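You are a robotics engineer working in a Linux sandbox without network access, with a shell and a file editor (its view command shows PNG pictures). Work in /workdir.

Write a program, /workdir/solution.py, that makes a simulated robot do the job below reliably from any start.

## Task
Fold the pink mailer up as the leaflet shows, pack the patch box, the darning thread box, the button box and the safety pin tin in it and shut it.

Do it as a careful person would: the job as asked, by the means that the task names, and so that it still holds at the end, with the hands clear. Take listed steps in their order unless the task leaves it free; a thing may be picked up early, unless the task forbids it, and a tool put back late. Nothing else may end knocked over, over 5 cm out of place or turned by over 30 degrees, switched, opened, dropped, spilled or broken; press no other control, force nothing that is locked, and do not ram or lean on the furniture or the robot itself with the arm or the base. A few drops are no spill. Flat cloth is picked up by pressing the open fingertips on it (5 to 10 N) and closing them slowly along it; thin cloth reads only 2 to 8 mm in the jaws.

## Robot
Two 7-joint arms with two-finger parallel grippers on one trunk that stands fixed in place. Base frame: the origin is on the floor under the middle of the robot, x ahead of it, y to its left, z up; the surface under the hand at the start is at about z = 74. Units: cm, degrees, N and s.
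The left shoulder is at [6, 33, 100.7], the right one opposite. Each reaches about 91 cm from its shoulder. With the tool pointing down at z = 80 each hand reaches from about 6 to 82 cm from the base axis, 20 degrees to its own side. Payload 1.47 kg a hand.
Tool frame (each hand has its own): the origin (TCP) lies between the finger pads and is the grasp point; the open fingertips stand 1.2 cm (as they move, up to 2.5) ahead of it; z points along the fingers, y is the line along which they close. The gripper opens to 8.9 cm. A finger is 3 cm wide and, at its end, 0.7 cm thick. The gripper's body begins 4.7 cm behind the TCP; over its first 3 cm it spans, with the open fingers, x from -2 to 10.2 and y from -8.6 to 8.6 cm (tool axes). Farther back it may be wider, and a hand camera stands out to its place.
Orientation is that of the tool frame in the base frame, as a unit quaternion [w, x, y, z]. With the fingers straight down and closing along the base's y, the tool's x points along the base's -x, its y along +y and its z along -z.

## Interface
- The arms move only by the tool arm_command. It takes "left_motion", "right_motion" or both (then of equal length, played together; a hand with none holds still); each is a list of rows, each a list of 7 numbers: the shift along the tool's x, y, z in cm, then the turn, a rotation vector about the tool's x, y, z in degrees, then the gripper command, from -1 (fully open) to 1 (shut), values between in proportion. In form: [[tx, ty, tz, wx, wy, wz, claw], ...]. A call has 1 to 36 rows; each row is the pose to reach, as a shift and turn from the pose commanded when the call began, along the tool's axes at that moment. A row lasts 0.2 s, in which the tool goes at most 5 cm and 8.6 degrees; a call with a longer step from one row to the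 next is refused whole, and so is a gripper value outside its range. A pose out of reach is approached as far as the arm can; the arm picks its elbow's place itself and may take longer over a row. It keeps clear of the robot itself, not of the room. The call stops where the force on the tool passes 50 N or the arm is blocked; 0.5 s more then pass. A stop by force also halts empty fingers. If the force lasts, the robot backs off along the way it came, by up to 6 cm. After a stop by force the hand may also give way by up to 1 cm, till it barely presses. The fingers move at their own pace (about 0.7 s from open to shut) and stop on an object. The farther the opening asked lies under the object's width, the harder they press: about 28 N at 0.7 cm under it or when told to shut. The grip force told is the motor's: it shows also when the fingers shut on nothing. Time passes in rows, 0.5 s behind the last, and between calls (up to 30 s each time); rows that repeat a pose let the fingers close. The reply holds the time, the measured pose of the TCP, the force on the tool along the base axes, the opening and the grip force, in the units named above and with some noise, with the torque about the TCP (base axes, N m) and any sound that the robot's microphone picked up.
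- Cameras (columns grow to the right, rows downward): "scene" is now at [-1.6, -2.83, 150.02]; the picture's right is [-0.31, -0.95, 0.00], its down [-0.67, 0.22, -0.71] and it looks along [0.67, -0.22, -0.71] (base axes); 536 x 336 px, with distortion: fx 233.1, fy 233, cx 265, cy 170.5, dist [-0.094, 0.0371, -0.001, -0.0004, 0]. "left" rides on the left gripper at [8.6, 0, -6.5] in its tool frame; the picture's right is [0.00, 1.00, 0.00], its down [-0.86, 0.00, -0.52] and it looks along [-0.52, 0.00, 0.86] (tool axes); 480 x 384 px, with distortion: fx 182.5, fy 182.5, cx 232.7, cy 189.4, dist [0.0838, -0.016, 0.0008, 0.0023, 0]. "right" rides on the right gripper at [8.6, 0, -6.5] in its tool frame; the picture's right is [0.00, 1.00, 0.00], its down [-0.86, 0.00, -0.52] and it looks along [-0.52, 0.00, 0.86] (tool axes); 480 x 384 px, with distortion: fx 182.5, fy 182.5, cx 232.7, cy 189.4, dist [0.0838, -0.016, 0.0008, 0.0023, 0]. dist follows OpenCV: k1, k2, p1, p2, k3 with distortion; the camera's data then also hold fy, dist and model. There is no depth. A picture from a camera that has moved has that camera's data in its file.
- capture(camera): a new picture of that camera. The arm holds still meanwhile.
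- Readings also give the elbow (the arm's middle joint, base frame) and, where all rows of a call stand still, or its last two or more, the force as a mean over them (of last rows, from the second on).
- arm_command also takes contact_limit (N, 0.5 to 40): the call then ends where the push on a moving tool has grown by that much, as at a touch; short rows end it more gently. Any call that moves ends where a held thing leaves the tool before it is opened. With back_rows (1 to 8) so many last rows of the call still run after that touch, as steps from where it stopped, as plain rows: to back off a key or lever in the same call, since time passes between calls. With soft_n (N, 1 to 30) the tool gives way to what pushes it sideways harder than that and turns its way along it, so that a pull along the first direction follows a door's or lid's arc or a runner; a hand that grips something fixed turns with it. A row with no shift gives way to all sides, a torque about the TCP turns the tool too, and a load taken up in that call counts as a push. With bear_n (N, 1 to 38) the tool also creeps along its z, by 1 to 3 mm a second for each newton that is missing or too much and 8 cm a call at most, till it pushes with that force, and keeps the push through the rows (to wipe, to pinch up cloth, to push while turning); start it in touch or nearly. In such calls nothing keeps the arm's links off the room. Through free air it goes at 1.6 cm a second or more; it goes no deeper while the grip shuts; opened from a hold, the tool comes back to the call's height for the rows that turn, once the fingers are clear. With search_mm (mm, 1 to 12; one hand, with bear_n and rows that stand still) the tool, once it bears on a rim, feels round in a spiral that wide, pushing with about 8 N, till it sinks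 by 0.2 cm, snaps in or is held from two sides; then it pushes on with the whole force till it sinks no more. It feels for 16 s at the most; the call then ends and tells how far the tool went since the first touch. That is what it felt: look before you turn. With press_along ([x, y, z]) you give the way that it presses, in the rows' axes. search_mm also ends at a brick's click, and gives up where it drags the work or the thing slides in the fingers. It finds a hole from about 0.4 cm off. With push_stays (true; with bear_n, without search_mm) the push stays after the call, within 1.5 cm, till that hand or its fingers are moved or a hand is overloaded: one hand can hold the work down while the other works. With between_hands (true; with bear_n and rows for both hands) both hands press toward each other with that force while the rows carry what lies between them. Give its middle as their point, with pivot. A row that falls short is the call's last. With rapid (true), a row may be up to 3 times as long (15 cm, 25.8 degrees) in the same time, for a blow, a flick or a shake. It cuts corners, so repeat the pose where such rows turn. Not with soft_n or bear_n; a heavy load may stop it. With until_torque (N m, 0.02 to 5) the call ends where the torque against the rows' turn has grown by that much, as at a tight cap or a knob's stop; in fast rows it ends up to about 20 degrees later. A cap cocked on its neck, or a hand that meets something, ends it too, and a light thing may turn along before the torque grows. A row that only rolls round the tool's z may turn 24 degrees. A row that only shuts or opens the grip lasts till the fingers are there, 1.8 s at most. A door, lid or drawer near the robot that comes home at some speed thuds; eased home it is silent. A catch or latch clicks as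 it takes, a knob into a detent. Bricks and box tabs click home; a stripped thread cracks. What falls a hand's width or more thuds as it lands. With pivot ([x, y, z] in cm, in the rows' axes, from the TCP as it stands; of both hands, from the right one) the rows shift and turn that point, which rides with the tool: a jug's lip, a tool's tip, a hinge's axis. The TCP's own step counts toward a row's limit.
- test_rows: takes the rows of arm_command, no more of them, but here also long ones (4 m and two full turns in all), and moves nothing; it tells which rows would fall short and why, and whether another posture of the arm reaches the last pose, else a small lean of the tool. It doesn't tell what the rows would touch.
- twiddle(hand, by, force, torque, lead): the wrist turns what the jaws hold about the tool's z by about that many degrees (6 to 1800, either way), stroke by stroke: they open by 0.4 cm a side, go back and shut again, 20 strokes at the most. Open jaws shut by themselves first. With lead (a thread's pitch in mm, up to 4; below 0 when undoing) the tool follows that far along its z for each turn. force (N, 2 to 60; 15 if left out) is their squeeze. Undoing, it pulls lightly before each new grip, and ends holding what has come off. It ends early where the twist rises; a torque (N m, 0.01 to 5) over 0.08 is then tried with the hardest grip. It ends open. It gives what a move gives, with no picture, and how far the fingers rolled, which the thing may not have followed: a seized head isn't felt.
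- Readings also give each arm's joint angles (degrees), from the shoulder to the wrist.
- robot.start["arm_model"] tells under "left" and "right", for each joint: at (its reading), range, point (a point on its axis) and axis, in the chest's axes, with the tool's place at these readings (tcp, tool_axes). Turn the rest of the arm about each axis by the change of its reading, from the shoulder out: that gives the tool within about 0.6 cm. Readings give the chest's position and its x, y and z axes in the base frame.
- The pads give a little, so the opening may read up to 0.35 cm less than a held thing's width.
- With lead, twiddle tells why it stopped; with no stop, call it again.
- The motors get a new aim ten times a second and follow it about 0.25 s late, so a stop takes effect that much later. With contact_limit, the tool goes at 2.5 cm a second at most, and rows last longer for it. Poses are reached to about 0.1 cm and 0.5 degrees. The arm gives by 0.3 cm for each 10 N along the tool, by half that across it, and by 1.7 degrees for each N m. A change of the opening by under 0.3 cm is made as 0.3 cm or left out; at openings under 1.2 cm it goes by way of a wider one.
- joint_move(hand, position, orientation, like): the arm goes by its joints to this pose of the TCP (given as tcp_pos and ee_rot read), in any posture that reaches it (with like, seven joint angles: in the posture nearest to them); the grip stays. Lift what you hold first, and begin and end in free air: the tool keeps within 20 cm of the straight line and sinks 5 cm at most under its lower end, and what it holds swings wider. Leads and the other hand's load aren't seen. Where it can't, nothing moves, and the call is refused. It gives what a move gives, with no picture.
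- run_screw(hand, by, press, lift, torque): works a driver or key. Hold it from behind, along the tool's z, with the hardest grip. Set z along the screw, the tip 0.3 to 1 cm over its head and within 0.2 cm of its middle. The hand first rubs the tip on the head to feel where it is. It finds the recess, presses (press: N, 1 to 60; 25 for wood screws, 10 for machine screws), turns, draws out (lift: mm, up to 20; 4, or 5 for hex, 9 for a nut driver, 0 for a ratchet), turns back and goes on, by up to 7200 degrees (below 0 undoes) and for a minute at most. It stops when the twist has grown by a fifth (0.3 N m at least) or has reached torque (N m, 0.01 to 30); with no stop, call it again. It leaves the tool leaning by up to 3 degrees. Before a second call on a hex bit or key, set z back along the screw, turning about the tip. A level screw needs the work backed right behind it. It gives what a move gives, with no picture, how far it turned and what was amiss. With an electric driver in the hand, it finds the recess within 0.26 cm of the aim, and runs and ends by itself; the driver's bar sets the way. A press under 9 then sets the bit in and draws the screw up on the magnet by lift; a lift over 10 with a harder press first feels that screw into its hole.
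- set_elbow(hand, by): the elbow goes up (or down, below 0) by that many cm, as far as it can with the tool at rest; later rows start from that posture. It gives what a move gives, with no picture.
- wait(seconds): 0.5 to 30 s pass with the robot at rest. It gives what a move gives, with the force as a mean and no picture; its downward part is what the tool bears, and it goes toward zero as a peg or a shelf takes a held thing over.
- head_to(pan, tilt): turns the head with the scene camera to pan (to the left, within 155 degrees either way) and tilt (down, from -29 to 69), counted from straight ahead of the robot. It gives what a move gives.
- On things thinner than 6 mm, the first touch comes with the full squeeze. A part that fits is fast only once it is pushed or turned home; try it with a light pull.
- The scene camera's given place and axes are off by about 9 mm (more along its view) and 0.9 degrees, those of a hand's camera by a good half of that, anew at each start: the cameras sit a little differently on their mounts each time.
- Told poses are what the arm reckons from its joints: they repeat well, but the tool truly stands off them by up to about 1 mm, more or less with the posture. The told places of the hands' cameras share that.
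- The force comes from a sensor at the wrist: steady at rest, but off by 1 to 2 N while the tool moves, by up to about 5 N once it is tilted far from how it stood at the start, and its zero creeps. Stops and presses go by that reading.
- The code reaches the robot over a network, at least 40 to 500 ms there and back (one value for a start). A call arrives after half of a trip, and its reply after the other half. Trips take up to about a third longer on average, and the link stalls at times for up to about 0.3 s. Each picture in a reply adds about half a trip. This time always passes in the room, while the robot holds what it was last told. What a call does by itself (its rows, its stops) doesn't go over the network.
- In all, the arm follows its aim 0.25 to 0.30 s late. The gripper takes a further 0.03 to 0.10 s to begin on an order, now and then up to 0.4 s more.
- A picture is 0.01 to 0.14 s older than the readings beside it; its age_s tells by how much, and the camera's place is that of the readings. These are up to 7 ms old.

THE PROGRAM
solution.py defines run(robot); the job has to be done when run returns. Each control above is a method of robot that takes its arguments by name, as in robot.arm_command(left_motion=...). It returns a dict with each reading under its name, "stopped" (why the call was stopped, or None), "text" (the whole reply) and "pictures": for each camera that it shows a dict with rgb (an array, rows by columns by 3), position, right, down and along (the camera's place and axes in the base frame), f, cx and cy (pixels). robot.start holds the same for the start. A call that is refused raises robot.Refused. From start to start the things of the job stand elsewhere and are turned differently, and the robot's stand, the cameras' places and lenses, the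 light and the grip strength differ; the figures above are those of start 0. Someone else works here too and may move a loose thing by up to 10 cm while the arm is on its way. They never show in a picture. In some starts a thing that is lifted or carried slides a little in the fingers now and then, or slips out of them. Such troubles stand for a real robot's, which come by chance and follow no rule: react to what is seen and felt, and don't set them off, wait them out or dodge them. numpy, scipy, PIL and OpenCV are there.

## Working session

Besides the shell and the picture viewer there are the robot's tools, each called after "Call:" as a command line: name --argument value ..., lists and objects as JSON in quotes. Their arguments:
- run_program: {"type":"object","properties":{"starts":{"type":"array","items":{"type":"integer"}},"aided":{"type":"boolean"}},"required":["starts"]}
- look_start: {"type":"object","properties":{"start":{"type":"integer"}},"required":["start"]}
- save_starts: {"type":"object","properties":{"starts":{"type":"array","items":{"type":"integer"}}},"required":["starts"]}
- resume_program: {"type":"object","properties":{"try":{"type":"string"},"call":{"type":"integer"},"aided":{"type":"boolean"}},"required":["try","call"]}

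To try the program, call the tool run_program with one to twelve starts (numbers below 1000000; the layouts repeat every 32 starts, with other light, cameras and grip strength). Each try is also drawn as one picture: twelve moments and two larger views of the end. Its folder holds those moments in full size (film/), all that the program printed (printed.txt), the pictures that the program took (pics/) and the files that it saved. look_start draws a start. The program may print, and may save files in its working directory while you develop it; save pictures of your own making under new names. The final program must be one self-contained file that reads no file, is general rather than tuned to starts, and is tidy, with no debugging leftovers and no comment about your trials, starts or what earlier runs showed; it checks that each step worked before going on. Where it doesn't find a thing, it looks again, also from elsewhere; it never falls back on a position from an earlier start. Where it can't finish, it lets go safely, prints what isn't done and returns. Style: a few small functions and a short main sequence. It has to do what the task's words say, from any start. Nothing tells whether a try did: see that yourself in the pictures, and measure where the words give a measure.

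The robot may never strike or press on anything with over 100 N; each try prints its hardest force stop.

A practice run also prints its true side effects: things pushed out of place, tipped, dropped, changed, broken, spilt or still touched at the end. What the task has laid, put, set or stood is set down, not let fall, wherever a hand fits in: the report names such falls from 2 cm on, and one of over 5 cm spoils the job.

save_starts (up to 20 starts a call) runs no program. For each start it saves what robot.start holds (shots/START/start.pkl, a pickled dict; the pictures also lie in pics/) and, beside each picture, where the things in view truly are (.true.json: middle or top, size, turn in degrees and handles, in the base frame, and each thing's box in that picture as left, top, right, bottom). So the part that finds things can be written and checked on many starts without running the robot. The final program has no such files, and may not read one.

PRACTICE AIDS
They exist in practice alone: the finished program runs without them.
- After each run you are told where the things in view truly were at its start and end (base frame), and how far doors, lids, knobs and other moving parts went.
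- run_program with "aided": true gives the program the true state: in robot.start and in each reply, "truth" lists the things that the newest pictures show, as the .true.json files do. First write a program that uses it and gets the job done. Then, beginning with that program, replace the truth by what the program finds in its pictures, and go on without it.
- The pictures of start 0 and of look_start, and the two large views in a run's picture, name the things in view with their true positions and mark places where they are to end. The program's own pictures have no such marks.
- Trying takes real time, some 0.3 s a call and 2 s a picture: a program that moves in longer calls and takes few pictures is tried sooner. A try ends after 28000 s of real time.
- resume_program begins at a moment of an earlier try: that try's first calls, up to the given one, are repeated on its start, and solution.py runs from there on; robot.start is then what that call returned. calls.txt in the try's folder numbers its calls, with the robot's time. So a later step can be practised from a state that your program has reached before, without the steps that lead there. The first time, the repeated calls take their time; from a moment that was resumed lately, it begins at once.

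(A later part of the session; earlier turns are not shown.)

Call:
run_program --starts '[4022,4023,4024,4025,4026,4027,4028,4029,4030,4031,4032,4033]'

```text
start 4022: the program ran to its end; ended at 1065 s after 467 calls; force stops 0; side effects: none; picture: runs/107_start4022/film.png
truly, at the start (base frame, cm): pink mailer middle [51.8, -5.0, 74.1], turned -90.0 degrees; patch box middle [64.2, 24.2, 74.8], turned 174.0 degrees; pink mailer inside top [52.2, -5.0, 74.3], turned -90.0 degrees; darning thread box middle [46.0, -41.1, 74.8], turned 8.0 degrees; button box middle [53.5, 26.6, 74.8], turned 51.0 degrees; safety pin tin middle [62.4, -41.4, 74.8], turned 85.0 degrees; pink mailer right inner wall middle [51.8, -26.5, 74.1], turned to 0.0 degrees (shut 90.0, open 0.0); pink mailer right wall top middle [51.8, -22.4, 74.1], turned to 0.0 degrees (shut 90.0, open 0.0); pink mailer right front ear middle [43.0, -16.3, 74.1], turned to -0.0 degrees (shut 90.0, open 0.0); pink mailer right outer wall middle [51.8, -18.2, 74.1], turned to -0.0 degrees (shut 90.0, open 0.0); pink mailer right back ear middle [60.7, -16.3, 74.1], turned to 0.0 degrees (shut 90.0, open 0.0); pink mailer left front ear middle [42.9, 6.3, 74.1], turned to -0.0 degrees (shut 90.0, open 0.0); pink mailer front wall middle [42.8, -5.0, 74.1], turned to -0.0 degrees (shut 90.0, open 0.0); pink mailer left outer wall middle [51.8, 8.2, 74.1], turned to -0.0 degrees (shut 90.0, open 0.0); pink mailer left wall top middle [51.8, 12.4, 74.1], turned to 0.0 degrees (shut 90.0, open 0.0); pink mailer left inner wall middle [51.8, 16.5, 74.1], turned to 0.0 degrees (shut 90.0, open 0.0)
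truly, at the end (base frame, cm): pink mailer right wall top middle [47.1, -17.7, 81.9], turned to 89.3 degrees (shut 90.0, open 0.0); pink mailer left wall top middle [46.7, 0.3, 81.9], turned to 87.1 degrees (shut 90.0, open 0.0); pink mailer right outer wall middle [47.1, -18.0, 78.0], turned to 89.7 degrees (shut 90.0, open 0.0); pink mailer right lid wing middle [47.3, -16.7, 78.8], turned to 92.7 degrees (shut 90.0, open 0.0); pink mailer left outer wall middle [46.7, 0.7, 78.0], turned to 89.7 degrees (shut 90.0, open 0.0); pink mailer left lid wing middle [47.0, -0.6, 78.8], turned to 92.6 degrees (shut 90.0, open 0.0); pink mailer left inner wall middle [46.7, 0.0, 78.1], turned to 92.3 degrees (shut 90.0, open 0.0); pink mailer lid middle [46.9, -8.7, 81.6], turned to 91.5 degrees (shut 90.0, open 0.0); pink mailer front wall middle [41.7, -8.8, 78.0], turned to 89.3 degrees (shut 90.0, open 0.0); pink mailer tuck flap middle [42.0, -8.8, 77.9], turned to 88.2 degrees (shut 90.0, open 0.0); pink mailer back wall middle [52.0, -8.6, 78.0], turned to 91.0 degrees (shut 90.0, open 0.0)
truly, parts that move: pink mailer right inner wall turns from 90 (shut) to 0 (open) degrees: 0 at the start, 0 to 111.1 on the way, 90.2 at the end; pink mailer right wall top turns from 90 (shut) to 0 (open) degrees: 0 at the start, -1 to 98.1 on the way, 89.3 at the end; pink mailer right front ear turns from 90 (shut) to 0 (open) degrees: -0 at the start, -24.1 to 150.6 on the way, 89.5 at the end; pink mailer right outer wall turns from 90 (shut) to 0 (open) degrees: -0 at the start, -0 to 90.3 on the way, 89.7 at the end; pink mailer right back ear turns from 90 (shut) to 0 (open) degrees: 0 at the start, -68.4 to 144.8 on the way, 89.5 at the end; pink mailer left front ear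 turns from 90 (shut) to 0 (open) degrees: -0 at the start, -24.1 to 152.2 on the way, 89.5 at the end; pink mailer front wall turns from 90 (shut) to 0 (open) degrees: -0 at the start, -0 to 147 on the way, 89.3 at the end; pink mailer left outer wall turns from 90 (shut) to 0 (open) degrees: -0 at the start, -0 to 90.3 on the way, 89.7 at the end
An item slipped out of the fingers.
Trouble trying to pack the safety pin tin: it is not in the box.
The mailer is folded, packed and shut.

start 4023: the program ran to its end; ended at 904 s after 426 calls; force stops 0; side effects: none; picture: runs/107_start4023/film.png
truly, at the start (base frame, cm): pink mailer middle [56.7, 0.3, 74.1], turned -87.0 degrees; patch box middle [66.5, 31.0, 74.8], turned -105.0 degrees; pink mailer inside top [57.1, 0.3, 74.3], turned -87.0 degrees; darning thread box middle [51.4, -31.2, 74.8], turned 80.0 degrees; button box middle [54.4, 37.2, 74.8], turned -113.0 degrees; safety pin tin middle [65.7, -32.3, 74.8], turned 137.0 degrees; pink mailer left inner wall middle [55.6, 21.7, 74.1], turned to 0.0 degrees (shut 90.0, open 0.0); pink mailer left wall top middle [55.8, 17.6, 74.1], turned to 0.0 degrees (shut 90.0, open 0.0); pink mailer left front ear middle [47.3, 11.1, 74.1], turned to -0.0 degrees (shut 90.0, open 0.0); pink mailer left outer wall middle [56.0, 13.4, 74.1], turned to -0.0 degrees (shut 90.0, open 0.0); pink mailer right front ear middle [48.5, -11.5, 74.1], turned to -0.0 degrees (shut 90.0, open 0.0); pink mailer right outer wall middle [57.4, -12.9, 74.1], turned to -0.0 degrees (shut 90.0, open 0.0); pink mailer front wall middle [47.8, -0.2, 74.1], turned to -0.0 degrees (shut 90.0, open 0.0); pink mailer right wall top middle [57.6, -17.1, 74.1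], turned to 0.0 degrees (shut 90.0, open 0.0); pink mailer left back ear middle [65.0, 12.0, 74.1], turned to 0.0 degrees (shut 90.0, open 0.0); pink mailer right inner wall middle [57.8, -21.2, 74.1], turned to 0.0 degrees (shut 90.0, open 0.0)
truly, at the end (base frame, cm): pink mailer right wall top middle [50.6, -9.7, 81.9], turned to 87.4 degrees (shut 90.0, open 0.0); pink mailer left wall top middle [51.4, 8.4, 81.9], turned to 86.4 degrees (shut 90.0, open 0.0); pink mailer right outer wall middle [50.6, -10.0, 78.0], turned to 89.7 degrees (shut 90.0, open 0.0); pink mailer right lid wing middle [50.9, -8.8, 78.8], turned to 92.0 degrees (shut 90.0, open 0.0); pink mailer right inner wall middle [50.6, -9.3, 78.1], turned to 92.1 degrees (shut 90.0, open 0.0); pink mailer left outer wall middle [51.4, 8.7, 78.0], turned to 89.7 degrees (shut 90.0, open 0.0); pink mailer left lid wing middle [51.6, 7.4, 78.8], turned to 92.3 degrees (shut 90.0, open 0.0); pink mailer left inner wall middle [51.4, 8.0, 78.1], turned to 93.0 degrees (shut 90.0, open 0.0); pink mailer lid middle [51.0, -0.6, 81.6], turned to 91.4 degrees (shut 90.0, open 0.0); pink mailer front wall middle [45.8, -0.4, 78.0], turned to 89.3 degrees (shut 90.0, open 0.0); pink mailer tuck flap middle [46.1, -0.4, 77.9], turned to 88.3 degrees (shut 90.0, open 0.0); pink mailer back wall middle [56.1, -0.9, 78.0], turned to 91.0 degrees (shut 90.0, open 0.0)
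truly, parts that move: pink mailer left inner wall turns from 90 (shut) to 0 (open) degrees: 0 at the start, -0.1 to 102.7 on the way, 93 at the end; pink mailer left wall top turns from 90 (shut) to 0 (open) degrees: 0 at the start, 0 to 95.2 on the way, 86.4 at the end; pink mailer left front ear turns from 90 (shut) to 0 (open) degrees: -0 at the start, -22.5 to 150.4 on the way, 89.5 at the end; pink mailer left outer wall turns from 90 (shut) to 0 (open) degrees: -0 at the start, -0 to 90.3 on the way, 89.7 at the end; pink mailer right front ear turns from 90 (shut) to 0 (open) degrees: -0 at the start, -22.5 to 147.3 on the way, 89.5 at the end; pink mailer right outer wall turns from 90 (shut) to 0 (open) degrees: -0 at the start, -0 to 90.3 on the way, 89.7 at the end; pink mailer front wall turns from 90 (shut) to 0 (open) degrees: -0 at the start, -0.6 to 146.4 on the way, 89.3 at the end; pink mailer right wall top turns from 90 (shut) to 0 (open) degrees: 0 at the start, -0.9 to 97.9 on the way, 87.4 at the end
The mailer is folded, packed and shut.

start 4024: the program ran to its end; ended at 892 s after 426 calls; force stops 0; side effects: none; picture: runs/107_start4024/film.png
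truly, at the start (base frame, cm): pink mailer middle [56.7, 3.4, 74.1], turned -94.0 degrees; patch box middle [63.5, 36.1, 74.8], turned 177.0 degrees; pink mailer inside top [57.1, 3.4, 74.3], turned -94.0 degrees; darning thread box middle [55.3, -27.3, 74.8], turned -162.0 degrees; button box middle [54.0, 40.5, 74.8], turned 90.0 degrees; safety pin tin middle [62.5, -35.1, 74.8], turned 89.0 degrees; pink mailer left front ear middle [48.6, 15.3, 74.1], turned to -0.0 degrees (shut 90.0, open 0.0); pink mailer left inner wall middle [58.1, 24.9, 74.1], turned to 0.0 degrees (shut 90.0, open 0.0); pink mailer left wall top middle [57.8, 20.8, 74.1], turned to 0.0 degrees (shut 90.0, open 0.0); pink mailer left outer wall middle [57.5, 16.6, 74.1], turned to -0.0 degrees (shut 90.0, open 0.0); pink mailer front wall middle [47.8, 4.0, 74.1], turned to -0.0 degrees (shut 90.0, open 0.0); pink mailer left back ear middle [66.3, 14.1, 74.1], turned to 0.0 degrees (shut 90.0, open 0.0); pink mailer right front ear middle [47.2, -7.3, 74.1], turned to -0.0 degrees (shut 90.0, open 0.0); pink mailer right inner wall middle [55.4, -18.0, 74.1], turned to 0.0 degrees (shut 90.0, open 0.0); pink mailer right wall top middle [55.6, -13.9, 74.1], turned to 0.0 degrees (shut 90.0, open 0.0); pink mailer right outer wall middle [55.9, -9.7, 74.1], turned to -0.0 degrees (shut 90.0, open 0.0)
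truly, at the end (base frame, cm): pink mailer right wall top middle [49.3, -5.5, 81.9], turned to 87.2 degrees (shut 90.0, open 0.0); pink mailer left wall top middle [49.9, 12.5, 81.9], turned to 86.5 degrees (shut 90.0, open 0.0); pink mailer right front ear middle [46.4, -5.4, 77.9], turned to 89.5 degrees (shut 90.0, open 0.0); pink mailer right outer wall middle [49.3, -5.9, 78.0], turned to 89.7 degrees (shut 90.0, open 0.0); pink mailer right lid wing middle [49.6, -4.6, 78.8], turned to 93.5 degrees (shut 90.0, open 0.0); pink mailer right inner wall middle [49.3, -5.2, 78.1], turned to 92.2 degrees (shut 90.0, open 0.0); pink mailer left outer wall middle [49.9, 12.8, 78.0], turned to 89.7 degrees (shut 90.0, open 0.0); pink mailer left lid wing middle [50.1, 11.5, 78.8], turned to 92.4 degrees (shut 90.0, open 0.0); pink mailer left inner wall middle [49.9, 12.1, 78.1], turned to 92.9 degrees (shut 90.0, open 0.0); pink mailer lid middle [49.6, 3.5, 81.6], turned to 91.4 degrees (shut 90.0, open 0.0); pink mailer front wall middle [44.4, 3.6, 78.0], turned to 89.3 degrees (shut 90.0, open 0.0); pink mailer tuck flap middle [44.7, 3.6, 77.9], turned to 88.3 degrees (shut 90.0, open 0.0); pink mailer back wall middle [54.7, 3.3, 78.0], turned to 91.0 degrees (shut 90.0, open 0.0)
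truly, parts that move: pink mailer left front ear turns from 90 (shut) to 0 (open) degrees: -0 at the start, -24.3 to 151.1 on the way, 89.5 at the end; pink mailer left inner wall turns from 90 (shut) to 0 (open) degrees: 0 at the start, 0 to 109.3 on the way, 92.9 at the end; pink mailer left wall top turns from 90 (shut) to 0 (open) degrees: 0 at the start, 0 to 97.1 on the way, 86.5 at the end; pink mailer left outer wall turns from 90 (shut) to 0 (open) degrees: -0 at the start, -0 to 90.3 on the way, 89.7 at the end; pink mailer front wall turns from 90 (shut) to 0 (open) degrees: -0 at the start, -0.7 to 147.1 on the way, 89.3 at the end; pink mailer left back ear turns from 90 (shut) to 0 (open) degrees: 0 at the start, -69.4 to 144.7 on the way, 89.5 at the end; pink mailer right front ear turns from 90 (shut) to 0 (open) degrees: -0 at the start, -24.3 to 151.1 on the way, 89.5 at the end; pink mailer right inner wall turns from 90 (shut) to 0 (open) degrees: 0 at the start, 0 to 110.9 on the way, 92.2 at the end
The mailer is folded, packed and shut.

start 4025: the program ran to its end; ended at 845 s after 421 calls; force stops 0; side effects: none; picture: runs/107_start4025/film.png
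truly, at the start (base frame, cm): pink mailer middle [51.9, -1.5, 74.1], turned -96.0 degrees; patch box middle [64.3, 32.6, 74.8], turned -61.0 degrees; pink mailer inside top [52.3, -1.6, 74.3], turned -96.0 degrees; darning thread box middle [49.6, -42.2, 74.8], turned 109.0 degrees; button box middle [45.9, 31.7, 74.8], turned -27.0 degrees; safety pin tin middle [63.3, -34.3, 74.8], turned 54.0 degrees; pink mailer right front ear middle [41.9, -11.8, 74.1], turned to -0.0 degrees (shut 90.0, open 0.0); pink mailer right wall top middle [50.0, -18.8, 74.1], turned to 0.0 degrees (shut 90.0, open 0.0); pink mailer right outer wall middle [50.5, -14.7, 74.1], turned to -0.0 degrees (shut 90.0, open 0.0); pink mailer left front ear middle [44.3, 10.6, 74.1], turned to -0.0 degrees (shut 90.0, open 0.0); pink mailer right inner wall middle [49.6, -22.9, 74.1], turned to 0.0 degrees (shut 90.0, open 0.0); pink mailer left wall top middle [53.7, 15.7, 74.1], turned to 0.0 degrees (shut 90.0, open 0.0); pink mailer left inner wall middle [54.2, 19.8, 74.1], turned to 0.0 degrees (shut 90.0, open 0.0); pink mailer left outer wall middle [53.3, 11.6, 74.1], turned to -0.0 degrees (shut 90.0, open 0.0); pink mailer front wall middle [43.0, -0.6, 74.1], turned to -0.0 degrees (shut 90.0, open 0.0); pink mailer right back ear middle [59.5, -13.7, 74.1], turned to 0.0 degrees (shut 90.0, open 0.0)
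truly, at the end (base frame, cm): pink mailer right wall top middle [46.6, -11.3, 81.9], turned to 88.8 degrees (shut 90.0, open 0.0); pink mailer left wall top middle [46.5, 6.7, 81.9], turned to 86.6 degrees (shut 90.0, open 0.0); pink mailer right outer wall middle [46.6, -11.7, 78.0], turned to 89.7 degrees (shut 90.0, open 0.0); pink mailer right lid wing middle [46.9, -10.4, 78.8], turned to 93.2 degrees (shut 90.0, open 0.0); pink mailer right inner wall middle [46.6, -11.0, 78.1], turned to 90.6 degrees (shut 90.0, open 0.0); pink mailer left outer wall middle [46.5, 7.0, 78.0], turned to 89.7 degrees (shut 90.0, open 0.0); pink mailer left lid wing middle [46.8, 5.8, 78.8], turned to 91.5 degrees (shut 90.0, open 0.0); pink mailer left inner wall middle [46.5, 6.3, 78.1], turned to 92.8 degrees (shut 90.0, open 0.0); pink mailer lid middle [46.6, -2.3, 81.6], turned to 91.5 degrees (shut 90.0, open 0.0); pink mailer front wall middle [41.4, -2.4, 78.0], turned to 89.3 degrees (shut 90.0, open 0.0); pink mailer tuck flap middle [41.7, -2.3, 77.9], turned to 88.2 degrees (shut 90.0, open 0.0); pink mailer back wall middle [51.6, -2.3, 78.0], turned to 91.0 degrees (shut 90.0, open 0.0)
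truly, parts that move: pink mailer right front ear turns from 90 (shut) to 0 (open) degrees: -0 at the start, -25.6 to 159.8 on the way, 89.5 at the end; pink mailer right wall top turns from 90 (shut) to 0 (open) degrees: 0 at the start, -0.9 to 98.1 on the way, 88.8 at the end; pink mailer right outer wall turns from 90 (shut) to 0 (open) degrees: -0 at the start, -0 to 90.3 on the way, 89.7 at the end; pink mailer left front ear turns from 90 (shut) to 0 (open) degrees: -0 at the start, -25.6 to 143.3 on the way, 89.5 at the end; pink mailer right inner wall turns from 90 (shut) to 0 (open) degrees: 0 at the start, 0 to 110.3 on the way, 90.6 at the end; pink mailer left wall top turns from 90 (shut) to 0 (open) degrees: 0 at the start, 0 to 98 on the way, 86.6 at the end; pink mailer left inner wall turns from 90 (shut) to 0 (open) degrees: 0 at the start, 0 to 110.6 on the way, 92.8 at the end; pink mailer left outer wall turns from 90 (shut) to 0 (open) degrees: -0 at the start, -0 to 90.3 on the way, 89.7 at the end
The mailer is folded, packed and shut.

start 4026: the program ran to its end; ended at 1095 s after 452 calls; force stops 0; side effects: none; picture: runs/107_start4026/film.png
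truly, at the start (base frame, cm): pink mailer middle [51.8, 16.8, 74.1], turned -148.0 degrees; patch box middle [54.8, 40.2, 74.8], turned -117.0 degrees; pink mailer inside top [52.0, 16.4, 74.3], turned -148.0 degrees; darning thread box middle [46.1, -29.1, 74.8], turned 55.0 degrees; button box middle [41.2, 49.2, 74.8], turned -132.0 degrees; safety pin tin middle [57.7, -25.0, 74.8], turned -22.0 degrees; pink mailer right lid wing middle [51.8, -4.1, 74.1], turned to 0.0 degrees (shut 90.0, open 0.0); pink mailer right back ear middle [46.9, 3.3, 74.1], turned to 0.0 degrees (shut 90.0, open 0.0); pink mailer right inner wall middle [33.6, 5.4, 74.1], turned to 0.0 degrees (shut 90.0, open 0.0); pink mailer right wall top middle [37.1, 7.6, 74.1], turned to 0.0 degrees (shut 90.0, open 0.0); pink mailer lid middle [61.2, 1.6, 74.1], turned to -0.0 degrees (shut 90.0, open 0.0); pink mailer right outer wall middle [40.6, 9.8, 74.1], turned to -0.0 degrees (shut 90.0, open 0.0); pink mailer tuck flap middle [65.7, -5.6, 74.1], turned to -0.0 degrees (shut 90.0, open 0.0); pink mailer back wall middle [56.6, 9.1, 74.1], turned to -0.0 degrees (shut 90.0, open 0.0); pink mailer right front ear middle [37.6, 18.3, 74.1], turned to -0.0 degrees (shut 90.0, open 0.0); pink mailer front wall middle [47.1, 24.4, 74.1], turned to 0.0 degrees (shut 90.0, open 0.0)
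truly, at the end (base frame, cm): pink mailer right wall top middle [46.4, -3.2, 81.9], turned to 86.2 degrees (shut 90.0, open 0.0); pink mailer left wall top middle [47.5, 14.8, 81.9], turned to 86.1 degrees (shut 90.0, open 0.0); pink mailer right outer wall middle [46.4, -3.5, 78.0], turned to 89.7 degrees (shut 90.0, open 0.0); pink mailer right lid wing middle [46.8, -2.1, 78.9], turned to 94.8 degrees (shut 90.0, open 0.0); pink mailer right inner wall middle [46.4, -2.8, 78.1], turned to 93.2 degrees (shut 90.0, open 0.0); pink mailer left outer wall middle [47.5, 15.2, 78.0], turned to 89.7 degrees (shut 90.0, open 0.0); pink mailer left lid wing middle [47.8, 13.8, 78.9], turned to 94.2 degrees (shut 90.0, open 0.0); pink mailer left inner wall middle [47.5, 14.5, 78.1], turned to 93.4 degrees (shut 90.0, open 0.0); pink mailer lid middle [47.1, 5.8, 81.7], turned to 91.3 degrees (shut 90.0, open 0.0); pink mailer tuck flap middle [42.1, 6.1, 78.1], turned to 88.3 degrees (shut 90.0, open 0.0); pink mailer front wall middle [41.8, 6.2, 78.0], turned to 89.8 degrees (shut 90.0, open 0.0); pink mailer back wall middle [52.1, 5.5, 78.0], turned to 90.2 degrees (shut 90.0, open 0.0)
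truly, parts that move: pink mailer right lid wing turns from 90 (shut) to 0 (open) degrees: 0 at the start, 0 to 163.2 on the way, 94.8 at the end; pink mailer right back ear turns from 90 (shut) to 0 (open) degrees: 0 at the start, -69.1 to 146.9 on the way, 89.5 at the end; pink mailer right inner wall turns from 90 (shut) to 0 (open) degrees: 0 at the start, 0 to 109.6 on the way, 93.2 at the end; pink mailer right wall top turns from 90 (shut) to 0 (open) degrees: 0 at the start, -0.8 to 98.1 on the way, 86.2 at the end; pink mailer lid turns from 90 (shut) to 0 (open) degrees: -0 at the start, -0.9 to 91.3 on the way, 91.3 at the end; pink mailer right outer wall turns from 90 (shut) to 0 (open) degrees: -0 at the start, -0 to 90.3 on the way, 89.7 at the end; pink mailer tuck flap turns from 90 (shut) to 0 (open) degrees: -0 at the start, -0 to 114.5 on the way, 88.3 at the end; pink mailer back wall turns from 90 (shut) to 0 (open) degrees: -0 at the start, -0 to 159.7 on the way, 90.2 at the end
The mailer is folded, packed and shut.

start 4027: the program ran to its end; ended at 837 s after 421 calls; force stops 0; side effects: none; picture: runs/107_start4027/film.png
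truly, at the start (base frame, cm): pink mailer middle [46.8, 3.8, 74.1], turned -90.0 degrees; patch box middle [58.0, 34.4, 74.8], turned 161.0 degrees; pink mailer inside top [47.2, 3.8, 74.3], turned -90.0 degrees; darning thread box middle [42.9, -34.8, 74.8], turned -91.0 degrees; button box middle [46.3, 38.0, 74.8], turned -65.0 degrees; safety pin tin middle [56.6, -33.1, 74.8], turned -173.0 degrees; pink mailer left outer wall middle [46.8, 17.0, 74.1], turned to -0.0 degrees (shut 90.0, open 0.0); pink mailer left wall top middle [46.8, 21.2, 74.1], turned to 0.0 degrees (shut 90.0, open 0.0); pink mailer left front ear middle [37.9, 15.1, 74.1], turned to -0.0 degrees (shut 90.0, open 0.0); pink mailer left inner wall middle [46.8, 25.3, 74.1], turned to 0.0 degrees (shut 90.0, open 0.0); pink mailer right inner wall middle [46.9, -17.7, 74.1], turned to 0.0 degrees (shut 90.0, open 0.0); pink mailer left back ear middle [55.6, 15.1, 74.1], turned to 0.0 degrees (shut 90.0, open 0.0); pink mailer right wall top middle [46.8, -13.6, 74.1], turned to 0.0 degrees (shut 90.0, open 0.0); pink mailer front wall middle [37.8, 3.8, 74.1], turned to -0.0 degrees (shut 90.0, open 0.0); pink mailer right outer wall middle [46.8, -9.4, 74.1], turned to -0.0 degrees (shut 90.0, open 0.0); pink mailer right front ear middle [38.0, -7.5, 74.1], turned to -0.0 degrees (shut 90.0, open 0.0)
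truly, at the end (base frame, cm): pink mailer right wall top middle [44.4, -8.8, 81.8], turned to 90.5 degrees (shut 90.0, open 0.0); pink mailer left wall top middle [45.5, 9.2, 81.9], turned to 87.5 degrees (shut 90.0, open 0.0); pink mailer right outer wall middle [44.4, -9.1, 78.0], turned to 89.7 degrees (shut 90.0, open 0.0); pink mailer right lid wing middle [44.7, -7.9, 78.8], turned to 91.7 degrees (shut 90.0, open 0.0); pink mailer left outer wall middle [45.5, 9.5, 78.0], turned to 89.7 degrees (shut 90.0, open 0.0); pink mailer left lid wing middle [45.7, 8.3, 78.8], turned to 91.6 degrees (shut 90.0, open 0.0); pink mailer left inner wall middle [45.5, 8.8, 78.1], turned to 92.0 degrees (shut 90.0, open 0.0); pink mailer lid middle [45.0, 0.2, 81.6], turned to 91.5 degrees (shut 90.0, open 0.0); pink mailer front wall middle [39.8, 0.5, 78.0], turned to 89.3 degrees (shut 90.0, open 0.0); pink mailer tuck flap middle [40.1, 0.5, 77.9], turned to 88.2 degrees (shut 90.0, open 0.0); pink mailer back wall middle [50.0, -0.1, 78.0], turned to 91.0 degrees (shut 90.0, open 0.0)
truly, parts that move: pink mailer left outer wall turns from 90 (shut) to 0 (open) degrees: -0 at the start, -0 to 90.3 on the way, 89.7 at the end; pink mailer left wall top turns from 90 (shut) to 0 (open) degrees: 0 at the start, 0 to 97.9 on the way, 87.5 at the end; pink mailer left front ear turns from 90 (shut) to 0 (open) degrees: -0 at the start, -22.1 to 151.9 on the way, 89.5 at the end; pink mailer left inner wall turns from 90 (shut) to 0 (open) degrees: 0 at the start, 0 to 110.2 on the way, 92 at the end; pink mailer right inner wall turns from 90 (shut) to 0 (open) degrees: 0 at the start, 0 to 110.5 on the way, 89 at the end; pink mailer left back ear turns from 90 (shut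) to 0 (open) degrees: 0 at the start, -69 to 145.8 on the way, 89.5 at the end; pink mailer right wall top turns from 90 (shut) to 0 (open) degrees: 0 at the start, -1 to 97.9 on the way, 90.5 at the end; pink mailer front wall turns from 90 (shut) to 0 (open) degrees: -0 at the start, -0 to 146.3 on the way, 89.3 at the end
The mailer is folded, packed and shut.

start 4028: the program ran to its end; ended at 997 s after 507 calls; force stops 0; side effects: none; picture: runs/107_start4028/film.png
truly, at the start (base frame, cm): pink mailer middle [62.5, -1.0, 74.1], turned 32.0 degrees; patch box middle [58.1, 43.2, 74.8], turned -150.0 degrees; pink mailer inside top [62.3, -0.7, 74.3], turned 32.0 degrees; darning thread box middle [49.2, -34.9, 74.8], turned 13.0 degrees; button box middle [47.2, 44.2, 74.8], turned 115.0 degrees; safety pin tin middle [58.7, -28.6, 74.8], turned 71.0 degrees; pink mailer left inner wall middle [44.3, -12.5, 74.1], turned to 0.0 degrees (shut 90.0, open 0.0); pink mailer left wall top middle [47.8, -10.3, 74.1], turned to 0.0 degrees (shut 90.0, open 0.0); pink mailer left outer wall middle [51.3, -8.0, 74.1], turned to -0.0 degrees (shut 90.0, open 0.0); pink mailer left front ear middle [57.7, -14.5, 74.1], turned to -0.0 degrees (shut 90.0, open 0.0); pink mailer tuck flap middle [48.5, 21.3, 74.1], turned to -0.0 degrees (shut 90.0, open 0.0); pink mailer left back ear middle [48.2, 0.5, 74.1], turned to 0.0 degrees (shut 90.0, open 0.0); pink mailer left lid wing middle [43.7, 8.1, 74.1], turned to 0.0 degrees (shut 90.0, open 0.0); pink mailer lid middle [53.0, 14.1, 74.1], turned to -0.0 degrees (shut 90.0, open 0.0); pink mailer front wall middle [67.3, -8.6, 74.1], turned to 0.0 degrees (shut 90.0, open 0.0);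 pink mailer back wall middle [57.7, 6.6, 74.1], turned to -0.0 degrees (shut 90.0, open 0.0)
truly, at the end (base frame, cm): pink mailer right wall top middle [45.0, -4.9, 81.9], turned to 88.7 degrees (shut 90.0, open 0.0); pink mailer left wall top middle [46.2, 13.1, 81.9], turned to 86.9 degrees (shut 90.0, open 0.0); pink mailer right outer wall middle [45.0, -5.2, 78.0], turned to 89.7 degrees (shut 90.0, open 0.0); pink mailer right lid wing middle [45.3, -4.0, 78.8], turned to 91.6 degrees (shut 90.0, open 0.0); pink mailer right inner wall middle [45.0, -4.5, 78.1], turned to 90.7 degrees (shut 90.0, open 0.0); pink mailer left outer wall middle [46.2, 13.4, 78.0], turned to 89.7 degrees (shut 90.0, open 0.0); pink mailer left lid wing middle [46.4, 12.2, 78.8], turned to 91.8 degrees (shut 90.0, open 0.0); pink mailer left inner wall middle [46.2, 12.7, 78.1], turned to 92.6 degrees (shut 90.0, open 0.0); pink mailer lid middle [45.6, 4.1, 81.6], turned to 91.5 degrees (shut 90.0, open 0.0); pink mailer front wall middle [40.4, 4.4, 78.0], turned to 89.3 degrees (shut 90.0, open 0.0); pink mailer tuck flap middle [40.7, 4.4, 77.9], turned to 88.2 degrees (shut 90.0, open 0.0); pink mailer back wall middle [50.7, 3.8, 78.0], turned to 91.0 degrees (shut 90.0, open 0.0)
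truly, parts that move: pink mailer left inner wall turns from 90 (shut) to 0 (open) degrees: 0 at the start, 0 to 110.1 on the way, 92.6 at the end; pink mailer left wall top turns from 90 (shut) to 0 (open) degrees: 0 at the start, 0 to 97.5 on the way, 86.9 at the end; pink mailer left outer wall turns from 90 (shut) to 0 (open) degrees: -0 at the start, -0 to 90.3 on the way, 89.7 at the end; pink mailer left front ear turns from 90 (shut) to 0 (open) degrees: -0 at the start, -25.1 to 151.8 on the way, 89.5 at the end; pink mailer tuck flap turns from 90 (shut) to 0 (open) degrees: -0 at the start, -0.1 to 127.8 on the way, 88.2 at the end; pink mailer left back ear turns from 90 (shut) to 0 (open) degrees: 0 at the start, -68.9 to 145.9 on the way, 89.5 at the end; pink mailer left lid wing turns from 90 (shut) to 0 (open) degrees: 0 at the start, 0 to 160.1 on the way, 91.8 at the end; pink mailer lid turns from 90 (shut) to 0 (open) degrees: -0 at the start, -0.8 to 91.5 on the way, 91.5 at the end
An item slipped out of the fingers.
Trouble trying to pack the darning thread box: it is not in the box.
The mailer is folded, packed and shut.

start 4029: the program ran to its end; ended at 889 s after 474 calls; force stops 0; side effects: none; picture: runs/107_start4029/film.png
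truly, at the start (base frame, cm): pink mailer middle [54.5, -5.7, 74.1], turned -117.0 degrees; patch box middle [62.0, 39.4, 74.8], turned 59.0 degrees; pink mailer inside top [54.9, -5.9, 74.3], turned -117.0 degrees; darning thread box middle [46.2, -37.6, 74.8], turned 55.0 degrees; button box middle [51.4, 37.3, 74.8], turned -173.0 degrees; safety pin tin middle [64.4, -35.3, 74.8], turned 105.0 degrees; pink mailer right inner wall middle [44.6, -24.7, 74.1], turned to 0.0 degrees (shut 90.0, open 0.0); pink mailer right wall top middle [46.5, -21.1, 74.1], turned to 0.0 degrees (shut 90.0, open 0.0); pink mailer right outer wall middle [48.4, -17.4, 74.1], turned to -0.0 degrees (shut 90.0, open 0.0); pink mailer right front ear middle [41.5, -11.6, 74.1], turned to -0.0 degrees (shut 90.0, open 0.0); pink mailer right back ear middle [57.2, -19.8, 74.1], turned to 0.0 degrees (shut 90.0, open 0.0); pink mailer left front ear middle [51.9, 8.4, 74.1], turned to -0.0 degrees (shut 90.0, open 0.0); pink mailer front wall middle [46.6, -1.6, 74.1], turned to 0.0 degrees (shut 90.0, open 0.0); pink mailer left wall top middle [62.5, 9.7, 74.1], turned to 0.0 degrees (shut 90.0, open 0.0); pink mailer right lid wing middle [65.1, -23.7, 74.1], turned to 0.0 degrees (shut 90.0, open 0.0); pink mailer left outer wall middle [60.6, 6.0, 74.1], turned to -0.0 degrees (shut 90.0, open 0.0)
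truly, at the end (base frame, cm): pink mailer right wall top middle [48.1, -9.0, 81.9], turned to 86.9 degrees (shut 90.0, open 0.0); pink mailer left wall top middle [47.9, 9.1, 81.9], turned to 86.5 degrees (shut 90.0, open 0.0); pink mailer right outer wall middle [48.1, -9.3, 78.0], turned to 89.7 degrees (shut 90.0, open 0.0); pink mailer right lid wing middle [48.4, -8.1, 78.8], turned to 90.9 degrees (shut 90.0, open 0.0); pink mailer right inner wall middle [48.1, -8.6, 78.1], turned to 92.6 degrees (shut 90.0, open 0.0); pink mailer left outer wall middle [47.9, 9.4, 78.0], turned to 89.7 degrees (shut 90.0, open 0.0); pink mailer left lid wing middle [48.2, 8.2, 78.8], turned to 92.2 degrees (shut 90.0, open 0.0); pink mailer left inner wall middle [47.9, 8.7, 78.1], turned to 93.0 degrees (shut 90.0, open 0.0); pink mailer lid middle [48.0, 0.1, 81.6], turned to 91.5 degrees (shut 90.0, open 0.0); pink mailer front wall middle [42.8, 0.0, 78.0], turned to 89.3 degrees (shut 90.0, open 0.0); pink mailer tuck flap middle [43.1, 0.0, 77.9], turned to 88.2 degrees (shut 90.0, open 0.0); pink mailer back wall middle [53.1, 0.1, 78.0], turned to 91.0 degrees (shut 90.0, open 0.0)
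truly, parts that move: pink mailer right inner wall turns from 90 (shut) to 0 (open) degrees: 0 at the start, 0 to 109.7 on the way, 92.6 at the end; pink mailer right wall top turns from 90 (shut) to 0 (open) degrees: 0 at the start, -0.9 to 98 on the way, 86.9 at the end; pink mailer right outer wall turns from 90 (shut) to 0 (open) degrees: -0 at the start, -0 to 90.3 on the way, 89.7 at the end; pink mailer right front ear turns from 90 (shut) to 0 (open) degrees: -0 at the start, -24.5 to 148.9 on the way, 89.5 at the end; pink mailer right back ear turns from 90 (shut) to 0 (open) degrees: 0 at the start, -66.7 to 142.6 on the way, 89.5 at the end; pink mailer left front ear turns from 90 (shut) to 0 (open) degrees: -0 at the start, -24.5 to 148.8 on the way, 89.5 at the end; pink mailer front wall turns from 90 (shut) to 0 (open) degrees: 0 at the start, 0 to 147.4 on the way, 89.3 at the end; pink mailer left wall top turns from 90 (shut) to 0 (open) degrees: 0 at the start, 0 to 93.7 on the way, 86.5 at the end
An item slipped out of the fingers.
Trouble trying to pack the patch box: it is not in the box.
The mailer is folded, packed and shut.

start 4030: the program ran to its end; ended at 824 s after 430 calls; force stops 0; side effects: none; picture: runs/107_start4030/film.png
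truly, at the start (base frame, cm): pink mailer middle [51.9, -4.7, 74.1], turned -102.0 degrees; patch box middle [55.2, 29.6, 74.8], turned -46.0 degrees; pink mailer inside top [52.3, -4.7, 74.3], turned -102.0 degrees; darning thread box middle [43.1, -41.5, 74.8], turned 48.0 degrees; button box middle [41.5, 30.6, 74.8], turned 49.0 degrees; safety pin tin middle [59.4, -43.1, 74.8], turned -149.0 degrees; pink mailer left front ear middle [45.7, 8.3, 74.1], turned to -0.0 degrees (shut 90.0, open 0.0); pink mailer left outer wall middle [54.7, 8.2, 74.1], turned to -0.0 degrees (shut 90.0, open 0.0); pink mailer left wall top middle [55.6, 12.3, 74.1], turned to 0.0 degrees (shut 90.0, open 0.0); pink mailer left inner wall middle [56.5, 16.3, 74.1], turned to 0.0 degrees (shut 90.0, open 0.0); pink mailer front wall middle [43.1, -2.7, 74.1], turned to 0.0 degrees (shut 90.0, open 0.0); pink mailer left back ear middle [63.0, 4.5, 74.1], turned to 0.0 degrees (shut 90.0, open 0.0); pink mailer right inner wall middle [47.3, -25.6, 74.1], turned to 0.0 degrees (shut 90.0, open 0.0); pink mailer right wall top middle [48.2, -21.6, 74.1], turned to 0.0 degrees (shut 90.0, open 0.0); pink mailer right front ear middle [40.9, -13.8, 74.1], turned to -0.0 degrees (shut 90.0, open 0.0); pink mailer right outer wall middle [49.1, -17.6, 74.1], turned to -0.0 degrees (shut 90.0, open 0.0)
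truly, at the end (base frame, cm): pink mailer right wall top middle [45.6, -15.0, 81.9], turned to 89.0 degrees (shut 90.0, open 0.0); pink mailer left wall top middle [45.7, 3.1, 81.9], turned to 86.5 degrees (shut 90.0, open 0.0); pink mailer right outer wall middle [45.6, -15.3, 78.0], turned to 89.7 degrees (shut 90.0, open 0.0); pink mailer right lid wing middle [45.9, -14.0, 78.8], turned to 93.9 degrees (shut 90.0, open 0.0); pink mailer right inner wall middle [45.6, -14.6, 78.1], turned to 90.5 degrees (shut 90.0, open 0.0); pink mailer left outer wall middle [45.7, 3.4, 78.0], turned to 89.7 degrees (shut 90.0, open 0.0); pink mailer left lid wing middle [46.0, 2.1, 78.8], turned to 93.5 degrees (shut 90.0, open 0.0); pink mailer left inner wall middle [45.7, 2.7, 78.1], turned to 92.9 degrees (shut 90.0, open 0.0); pink mailer lid middle [45.7, -5.9, 81.6], turned to 91.5 degrees (shut 90.0, open 0.0); pink mailer front wall middle [40.5, -5.9, 78.0], turned to 89.3 degrees (shut 90.0, open 0.0); pink mailer tuck flap middle [40.8, -5.9, 77.9], turned to 88.2 degrees (shut 90.0, open 0.0); pink mailer back wall middle [50.7, -6.0, 78.0], turned to 91.0 degrees (shut 90.0, open 0.0)
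truly, parts that move: pink mailer left front ear turns from 90 (shut) to 0 (open) degrees: -0 at the start, -22.8 to 150.7 on the way, 89.5 at the end; pink mailer left outer wall turns from 90 (shut) to 0 (open) degrees: -0 at the start, -0 to 90.3 on the way, 89.7 at the end; pink mailer left wall top turns from 90 (shut) to 0 (open) degrees: 0 at the start, 0 to 96.4 on the way, 86.5 at the end; pink mailer left inner wall turns from 90 (shut) to 0 (open) degrees: 0 at the start, -0.1 to 109.5 on the way, 92.9 at the end; pink mailer front wall turns from 90 (shut) to 0 (open) degrees: 0 at the start, -0.1 to 146.5 on the way, 89.3 at the end; pink mailer left back ear turns from 90 (shut) to 0 (open) degrees: 0 at the start, -68.5 to 144 on the way, 89.5 at the end; pink mailer right inner wall turns from 90 (shut) to 0 (open) degrees: 0 at the start, 0 to 110.2 on the way, 90.5 at the end; pink mailer right wall top turns from 90 (shut) to 0 (open) degrees: 0 at the start, -1 to 98.5 on the way, 89 at the end
The mailer is folded, packed and shut.

start 4031: the program ran to its end; ended at 948 s after 422 calls; force stops 0; side effects: none; picture: runs/107_start4031/film.png
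truly, at the start (base frame, cm): pink mailer middle [41.8, -5.0, 74.1], turned -90.0 degrees; patch box middle [51.7, 33.8, 74.8], turned 12.0 degrees; pink mailer inside top [42.2, -5.0, 74.3], turned -90.0 degrees; darning thread box middle [36.4, -39.7, 74.8], turned -40.0 degrees; button box middle [39.1, 30.8, 74.8], turned 74.0 degrees; safety pin tin middle [51.3, -40.8, 74.8], turned -148.0 degrees; pink mailer right inner wall middle [41.8, -26.5, 74.1], turned to 0.0 degrees (shut 90.0, open 0.0); pink mailer right wall top middle [41.8, -22.4, 74.1], turned to 0.0 degrees (shut 90.0, open 0.0); pink mailer right back ear middle [50.7, -16.3, 74.1], turned to 0.0 degrees (shut 90.0, open 0.0); pink mailer right outer wall middle [41.8, -18.2, 74.1], turned to -0.0 degrees (shut 90.0, open 0.0); pink mailer right lid wing middle [59.5, -16.0, 74.1], turned to 0.0 degrees (shut 90.0, open 0.0); pink mailer right front ear middle [33.0, -16.3, 74.1], turned to -0.0 degrees (shut 90.0, open 0.0); pink mailer left inner wall middle [41.8, 16.5, 74.1], turned to 0.0 degrees (shut 90.0, open 0.0); pink mailer left wall top middle [41.8, 12.4, 74.1], turned to 0.0 degrees (shut 90.0, open 0.0); pink mailer back wall middle [50.8, -5.0, 74.1], turned to -0.0 degrees (shut 90.0, open 0.0); pink mailer left outer wall middle [41.8, 8.2, 74.1], turned to -0.0 degrees (shut 90.0, open 0.0)
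truly, at the end (base frame, cm): pink mailer right wall top middle [44.7, -12.1, 81.9], turned to 90.0 degrees (shut 90.0, open 0.0); pink mailer left wall top middle [47.1, 5.7, 81.9], turned to 88.4 degrees (shut 90.0, open 0.0); pink mailer right front ear middle [41.9, -11.8, 77.9], turned to 89.5 degrees (shut 90.0, open 0.0); pink mailer right outer wall middle [44.7, -12.5, 78.0], turned to 89.7 degrees (shut 90.0, open 0.0); pink mailer right lid wing middle [45.1, -11.2, 78.8], turned to 93.8 degrees (shut 90.0, open 0.0); pink mailer right inner wall middle [44.8, -11.8, 78.1], turned to 89.4 degrees (shut 90.0, open 0.0); pink mailer left outer wall middle [47.1, 6.1, 78.0], turned to 89.7 degrees (shut 90.0, open 0.0); pink mailer left lid wing middle [47.2, 4.7, 78.8], turned to 93.4 degrees (shut 90.0, open 0.0); pink mailer left inner wall middle [47.0, 5.4, 78.1], turned to 91.0 degrees (shut 90.0, open 0.0); pink mailer lid middle [45.9, -3.2, 81.7], turned to 91.3 degrees (shut 90.0, open 0.0); pink mailer front wall middle [40.8, -2.5, 78.0], turned to 89.3 degrees (shut 90.0, open 0.0); pink mailer tuck flap middle [41.1, -2.6, 78.0], turned to 88.4 degrees (shut 90.0, open 0.0); pink mailer back wall middle [51.0, -3.9, 78.0], turned to 91.0 degrees (shut 90.0, open 0.0)
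truly, parts that move: pink mailer right inner wall turns from 90 (shut) to 0 (open) degrees: 0 at the start, 0 to 109.8 on the way, 89.4 at the end; pink mailer right wall top turns from 90 (shut) to 0 (open) degrees: 0 at the start, -0.9 to 98.1 on the way, 90 at the end; pink mailer right back ear turns from 90 (shut) to 0 (open) degrees: 0 at the start, -71.9 to 149.6 on the way, 89.5 at the end; pink mailer right outer wall turns from 90 (shut) to 0 (open) degrees: -0 at the start, -0 to 90.3 on the way, 89.7 at the end; pink mailer right lid wing turns from 90 (shut) to 0 (open) degrees: 0 at the start, 0 to 161.9 on the way, 93.8 at the end; pink mailer right front ear turns from 90 (shut) to 0 (open) degrees: -0 at the start, -24.2 to 148.7 on the way, 89.5 at the end; pink mailer left inner wall turns from 90 (shut) to 0 (open) degrees: 0 at the start, 0 to 107.7 on the way, 91 at the end; pink mailer left wall top turns from 90 (shut) to 0 (open) degrees: 0 at the start, 0 to 97.6 on the way, 88.4 at the end
The mailer is folded, packed and shut.

start 4032: the program ran to its end; ended at 861 s after 421 calls; force stops 0; side effects: none; picture: runs/107_start4032/film.png
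truly, at the start (base frame, cm): pink mailer middle [56.8, -5.0, 74.1], turned -90.0 degrees; patch box middle [69.4, 27.9, 74.8], turned 165.0 degrees; pink mailer inside top [57.2, -5.0, 74.3], turned -90.0 degrees; darning thread box middle [56.3, -39.1, 74.8], turned -70.0 degrees; button box middle [52.5, 28.9, 74.8], turned -16.0 degrees; safety pin tin middle [67.7, -34.7, 74.8], turned -20.0 degrees; pink mailer left front ear middle [47.9, 6.3, 74.1], turned to -0.0 degrees (shut 90.0, open 0.0); pink mailer left inner wall middle [56.8, 16.5, 74.1], turned to 0.0 degrees (shut 90.0, open 0.0); pink mailer left wall top middle [56.8, 12.4, 74.1], turned to 0.0 degrees (shut 90.0, open 0.0); pink mailer right front ear middle [48.0, -16.3, 74.1], turned to -0.0 degrees (shut 90.0, open 0.0); pink mailer left outer wall middle [56.8, 8.2, 74.1], turned to -0.0 degrees (shut 90.0, open 0.0); pink mailer right outer wall middle [56.8, -18.2, 74.1], turned to -0.0 degrees (shut 90.0, open 0.0); pink mailer right wall top middle [56.8, -22.4, 74.1], turned to 0.0 degrees (shut 90.0, open 0.0); pink mailer front wall middle [47.8, -5.0, 74.1], turned to -0.0 degrees (shut 90.0, open 0.0); pink mailer right inner wall middle [56.8, -26.5, 74.1], turned to 0.0 degrees (shut 90.0, open 0.0); pink mailer left back ear middle [65.6, 6.3, 74.1], turned to 0.0 degrees (shut 90.0, open 0.0)
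truly, at the end (base frame, cm): pink mailer right wall top middle [50.1, -13.4, 81.9], turned to 89.4 degrees (shut 90.0, open 0.0); pink mailer left wall top middle [50.8, 4.6, 81.9], turned to 85.9 degrees (shut 90.0, open 0.0); pink mailer right outer wall middle [50.0, -13.8, 78.0], turned to 89.7 degrees (shut 90.0, open 0.0); pink mailer right lid wing middle [50.4, -12.5, 78.8], turned to 92.5 degrees (shut 90.0, open 0.0); pink mailer left outer wall middle [50.9, 4.9, 78.0], turned to 89.7 degrees (shut 90.0, open 0.0); pink mailer left lid wing middle [51.1, 3.6, 78.8], turned to 92.3 degrees (shut 90.0, open 0.0); pink mailer left inner wall middle [50.8, 4.2, 78.1], turned to 93.6 degrees (shut 90.0, open 0.0); pink mailer lid middle [50.5, -4.4, 81.6], turned to 91.4 degrees (shut 90.0, open 0.0); pink mailer front wall middle [45.3, -4.2, 78.0], turned to 89.3 degrees (shut 90.0, open 0.0); pink mailer tuck flap middle [45.6, -4.2, 77.9], turned to 88.3 degrees (shut 90.0, open 0.0); pink mailer back wall middle [55.5, -4.6, 78.0], turned to 91.0 degrees (shut 90.0, open 0.0)
truly, parts that move: pink mailer left front ear turns from 90 (shut) to 0 (open) degrees: -0 at the start, -25.9 to 149.1 on the way, 89.5 at the end; pink mailer left inner wall turns from 90 (shut) to 0 (open) degrees: 0 at the start, 0 to 106.4 on the way, 93.6 at the end; pink mailer left wall top turns from 90 (shut) to 0 (open) degrees: 0 at the start, 0 to 93.3 on the way, 85.9 at the end; pink mailer right front ear turns from 90 (shut) to 0 (open) degrees: -0 at the start, -25.9 to 148 on the way, 89.5 at the end; pink mailer left outer wall turns from 90 (shut) to 0 (open) degrees: -0 at the start, -0 to 90.3 on the way, 89.7 at the end; pink mailer right outer wall turns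 from 90 (shut) to 0 (open) degrees: -0 at the start, -0 to 90.2 on the way, 89.7 at the end; pink mailer right wall top turns from 90 (shut) to 0 (open) degrees: 0 at the start, -0.9 to 97.9 on the way, 89.4 at the end; pink mailer front wall turns from 90 (shut) to 0 (open) degrees: -0 at the start, -0.8 to 147.6 on the way, 89.3 at the end
The mailer is folded, packed and shut.

start 4033: the program ran to its end; ended at 964 s after 508 calls; force stops 0; side effects: none; picture: runs/107_start4033/film.png
truly, at the start (base frame, cm): pink mailer middle [61.7, -2.0, 74.1], turned 55.0 degrees; patch box middle [62.4, 37.2, 74.8], turned 39.0 degrees; pink mailer inside top [61.4, -1.8, 74.3], turned 55.0 degrees; darning thread box middle [53.3, -32.0, 74.8], turned 96.0 degrees; button box middle [47.2, 38.7, 74.8], turned 143.0 degrees; safety pin tin middle [64.3, -34.0, 74.8], turned -42.0 degrees; pink mailer left inner wall middle [49.3, -19.6, 74.1], turned to 0.0 degrees (shut 90.0, open 0.0); pink mailer left wall top middle [51.7, -16.2, 74.1], turned to 0.0 degrees (shut 90.0, open 0.0); pink mailer left outer wall middle [54.1, -12.8, 74.1], turned to -0.0 degrees (shut 90.0, open 0.0); pink mailer left back ear middle [48.0, -6.2, 74.1], turned to 0.0 degrees (shut 90.0, open 0.0); pink mailer left front ear middle [62.4, -16.4, 74.1], turned to -0.0 degrees (shut 90.0, open 0.0); pink mailer left lid wing middle [40.8, -0.9, 74.1], turned to 0.0 degrees (shut 90.0, open 0.0); pink mailer tuck flap middle [40.2, 13.1, 74.1], turned to -0.0 degrees (shut 90.0, open 0.0); pink mailer lid middle [47.1, 8.2, 74.1], turned to -0.0 degrees (shut 90.0, open 0.0); pink mailer back wall middle [54.3, 3.2, 74.1], turned to -0.0 degrees (shut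 90.0, open 0.0); pink mailer right lid wing middle [53.6, 17.2, 74.1], turned to 0.0 degrees (shut 90.0, open 0.0)
truly, at the end (base frame, cm): pink mailer right wall top middle [46.6, -6.8, 81.9], turned to 87.3 degrees (shut 90.0, open 0.0); pink mailer left wall top middle [46.1, 11.2, 81.9], turned to 87.1 degrees (shut 90.0, open 0.0); pink mailer right outer wall middle [46.6, -7.2, 78.0], turned to 89.7 degrees (shut 90.0, open 0.0); pink mailer right lid wing middle [46.9, -5.9, 78.8], turned to 91.2 degrees (shut 90.0, open 0.0); pink mailer right inner wall middle [46.6, -6.4, 78.1], turned to 92.2 degrees (shut 90.0, open 0.0); pink mailer left outer wall middle [46.1, 11.5, 78.0], turned to 89.7 degrees (shut 90.0, open 0.0); pink mailer left lid wing middle [46.4, 10.4, 78.8], turned to 90.3 degrees (shut 90.0, open 0.0); pink mailer left inner wall middle [46.2, 10.8, 78.1], turned to 92.3 degrees (shut 90.0, open 0.0); pink mailer lid middle [46.4, 2.2, 81.6], turned to 91.5 degrees (shut 90.0, open 0.0); pink mailer front wall middle [41.2, 2.1, 78.0], turned to 89.3 degrees (shut 90.0, open 0.0); pink mailer tuck flap middle [41.5, 2.1, 77.9], turned to 88.2 degrees (shut 90.0, open 0.0); pink mailer back wall middle [51.5, 2.3, 78.0], turned to 91.0 degrees (shut 90.0, open 0.0)
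truly, parts that move: pink mailer left inner wall turns from 90 (shut) to 0 (open) degrees: 0 at the start, -0.2 to 109.2 on the way, 92.3 at the end; pink mailer left wall top turns from 90 (shut) to 0 (open) degrees: 0 at the start, -0.2 to 93.9 on the way, 87.1 at the end; pink mailer left outer wall turns from 90 (shut) to 0 (open) degrees: -0 at the start, -0 to 90.3 on the way, 89.7 at the end; pink mailer left back ear turns from 90 (shut) to 0 (open) degrees: 0 at the start, -66.9 to 143.7 on the way, 89.5 at the end; pink mailer left front ear turns from 90 (shut) to 0 (open) degrees: -0 at the start, -27.8 to 147.1 on the way, 89.5 at the end; pink mailer left lid wing turns from 90 (shut) to 0 (open) degrees: 0 at the start, 0 to 158 on the way, 90.3 at the end; pink mailer tuck flap turns from 90 (shut) to 0 (open) degrees: -0 at the start, -0.4 to 127.8 on the way, 88.2 at the end; pink mailer lid turns from 90 (shut) to 0 (open) degrees: -0 at the start, -0.7 to 91.5 on the way, 91.5 at the end
An item slipped out of the fingers.
An item slipped out of the fingers.
Trouble trying to pack the safety pin tin: it is not in the box.
The mailer is folded, packed and shut.
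```

```bash
cd /workdir && python3 dev/montage.py 107 && ls montage_107.png && cat dev/montage.py
```

```text
montage_107.png
import sys,glob,json,os
import numpy as np
from PIL import Image, ImageDraw
runs=sorted(glob.glob(f'runs/{sys.argv[1]}_start*'))
tiles=[]
for r in runs:
    # last top view (left camera looking steeply down over the box)
    js=sorted(glob.glob(r+'/pics/*_left.json'),key=lambda p:int(os.path.basename(p).split('_')[0]))
    tops=[]
    for j in js:
        d=json.load(open(j))
        al=d.get('along') or d.get('looks_along')
        tops.append((j,d))
    last=Image.open(js[-1][:-5]+'.png')
    fin=Image.open(sorted(glob.glob(r+'/film/*.png'))[-1])
    # the top view is the last left picture whose view direction differs from the lookout's
    ref=np.array(tops[-1][1]['along'])
    top=[j for j,d in tops if np.dot(ref,d['along'])<0.985][-1]
    t=Image.open(top[:-5]+'.png')
    tile=Image.new('RGB',(640,256))
    tile.paste(t.resize((320,256)),(0,0)); tile.paste(last.resize((320,256)),(320,0))
    ImageDraw.Draw(tile).text((4,4),r.split('start')[1],fill='yellow')
    tiles.append(tile)
W=3
im=Image.new('RGB',(640*W,256*((len(tiles)+W-1)//W)))
for k,t in enumerate(tiles): im.paste(t,(640*(k%W),256*(k//W)))
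im.save(f'montage_{sys.argv[1]}.png')
```

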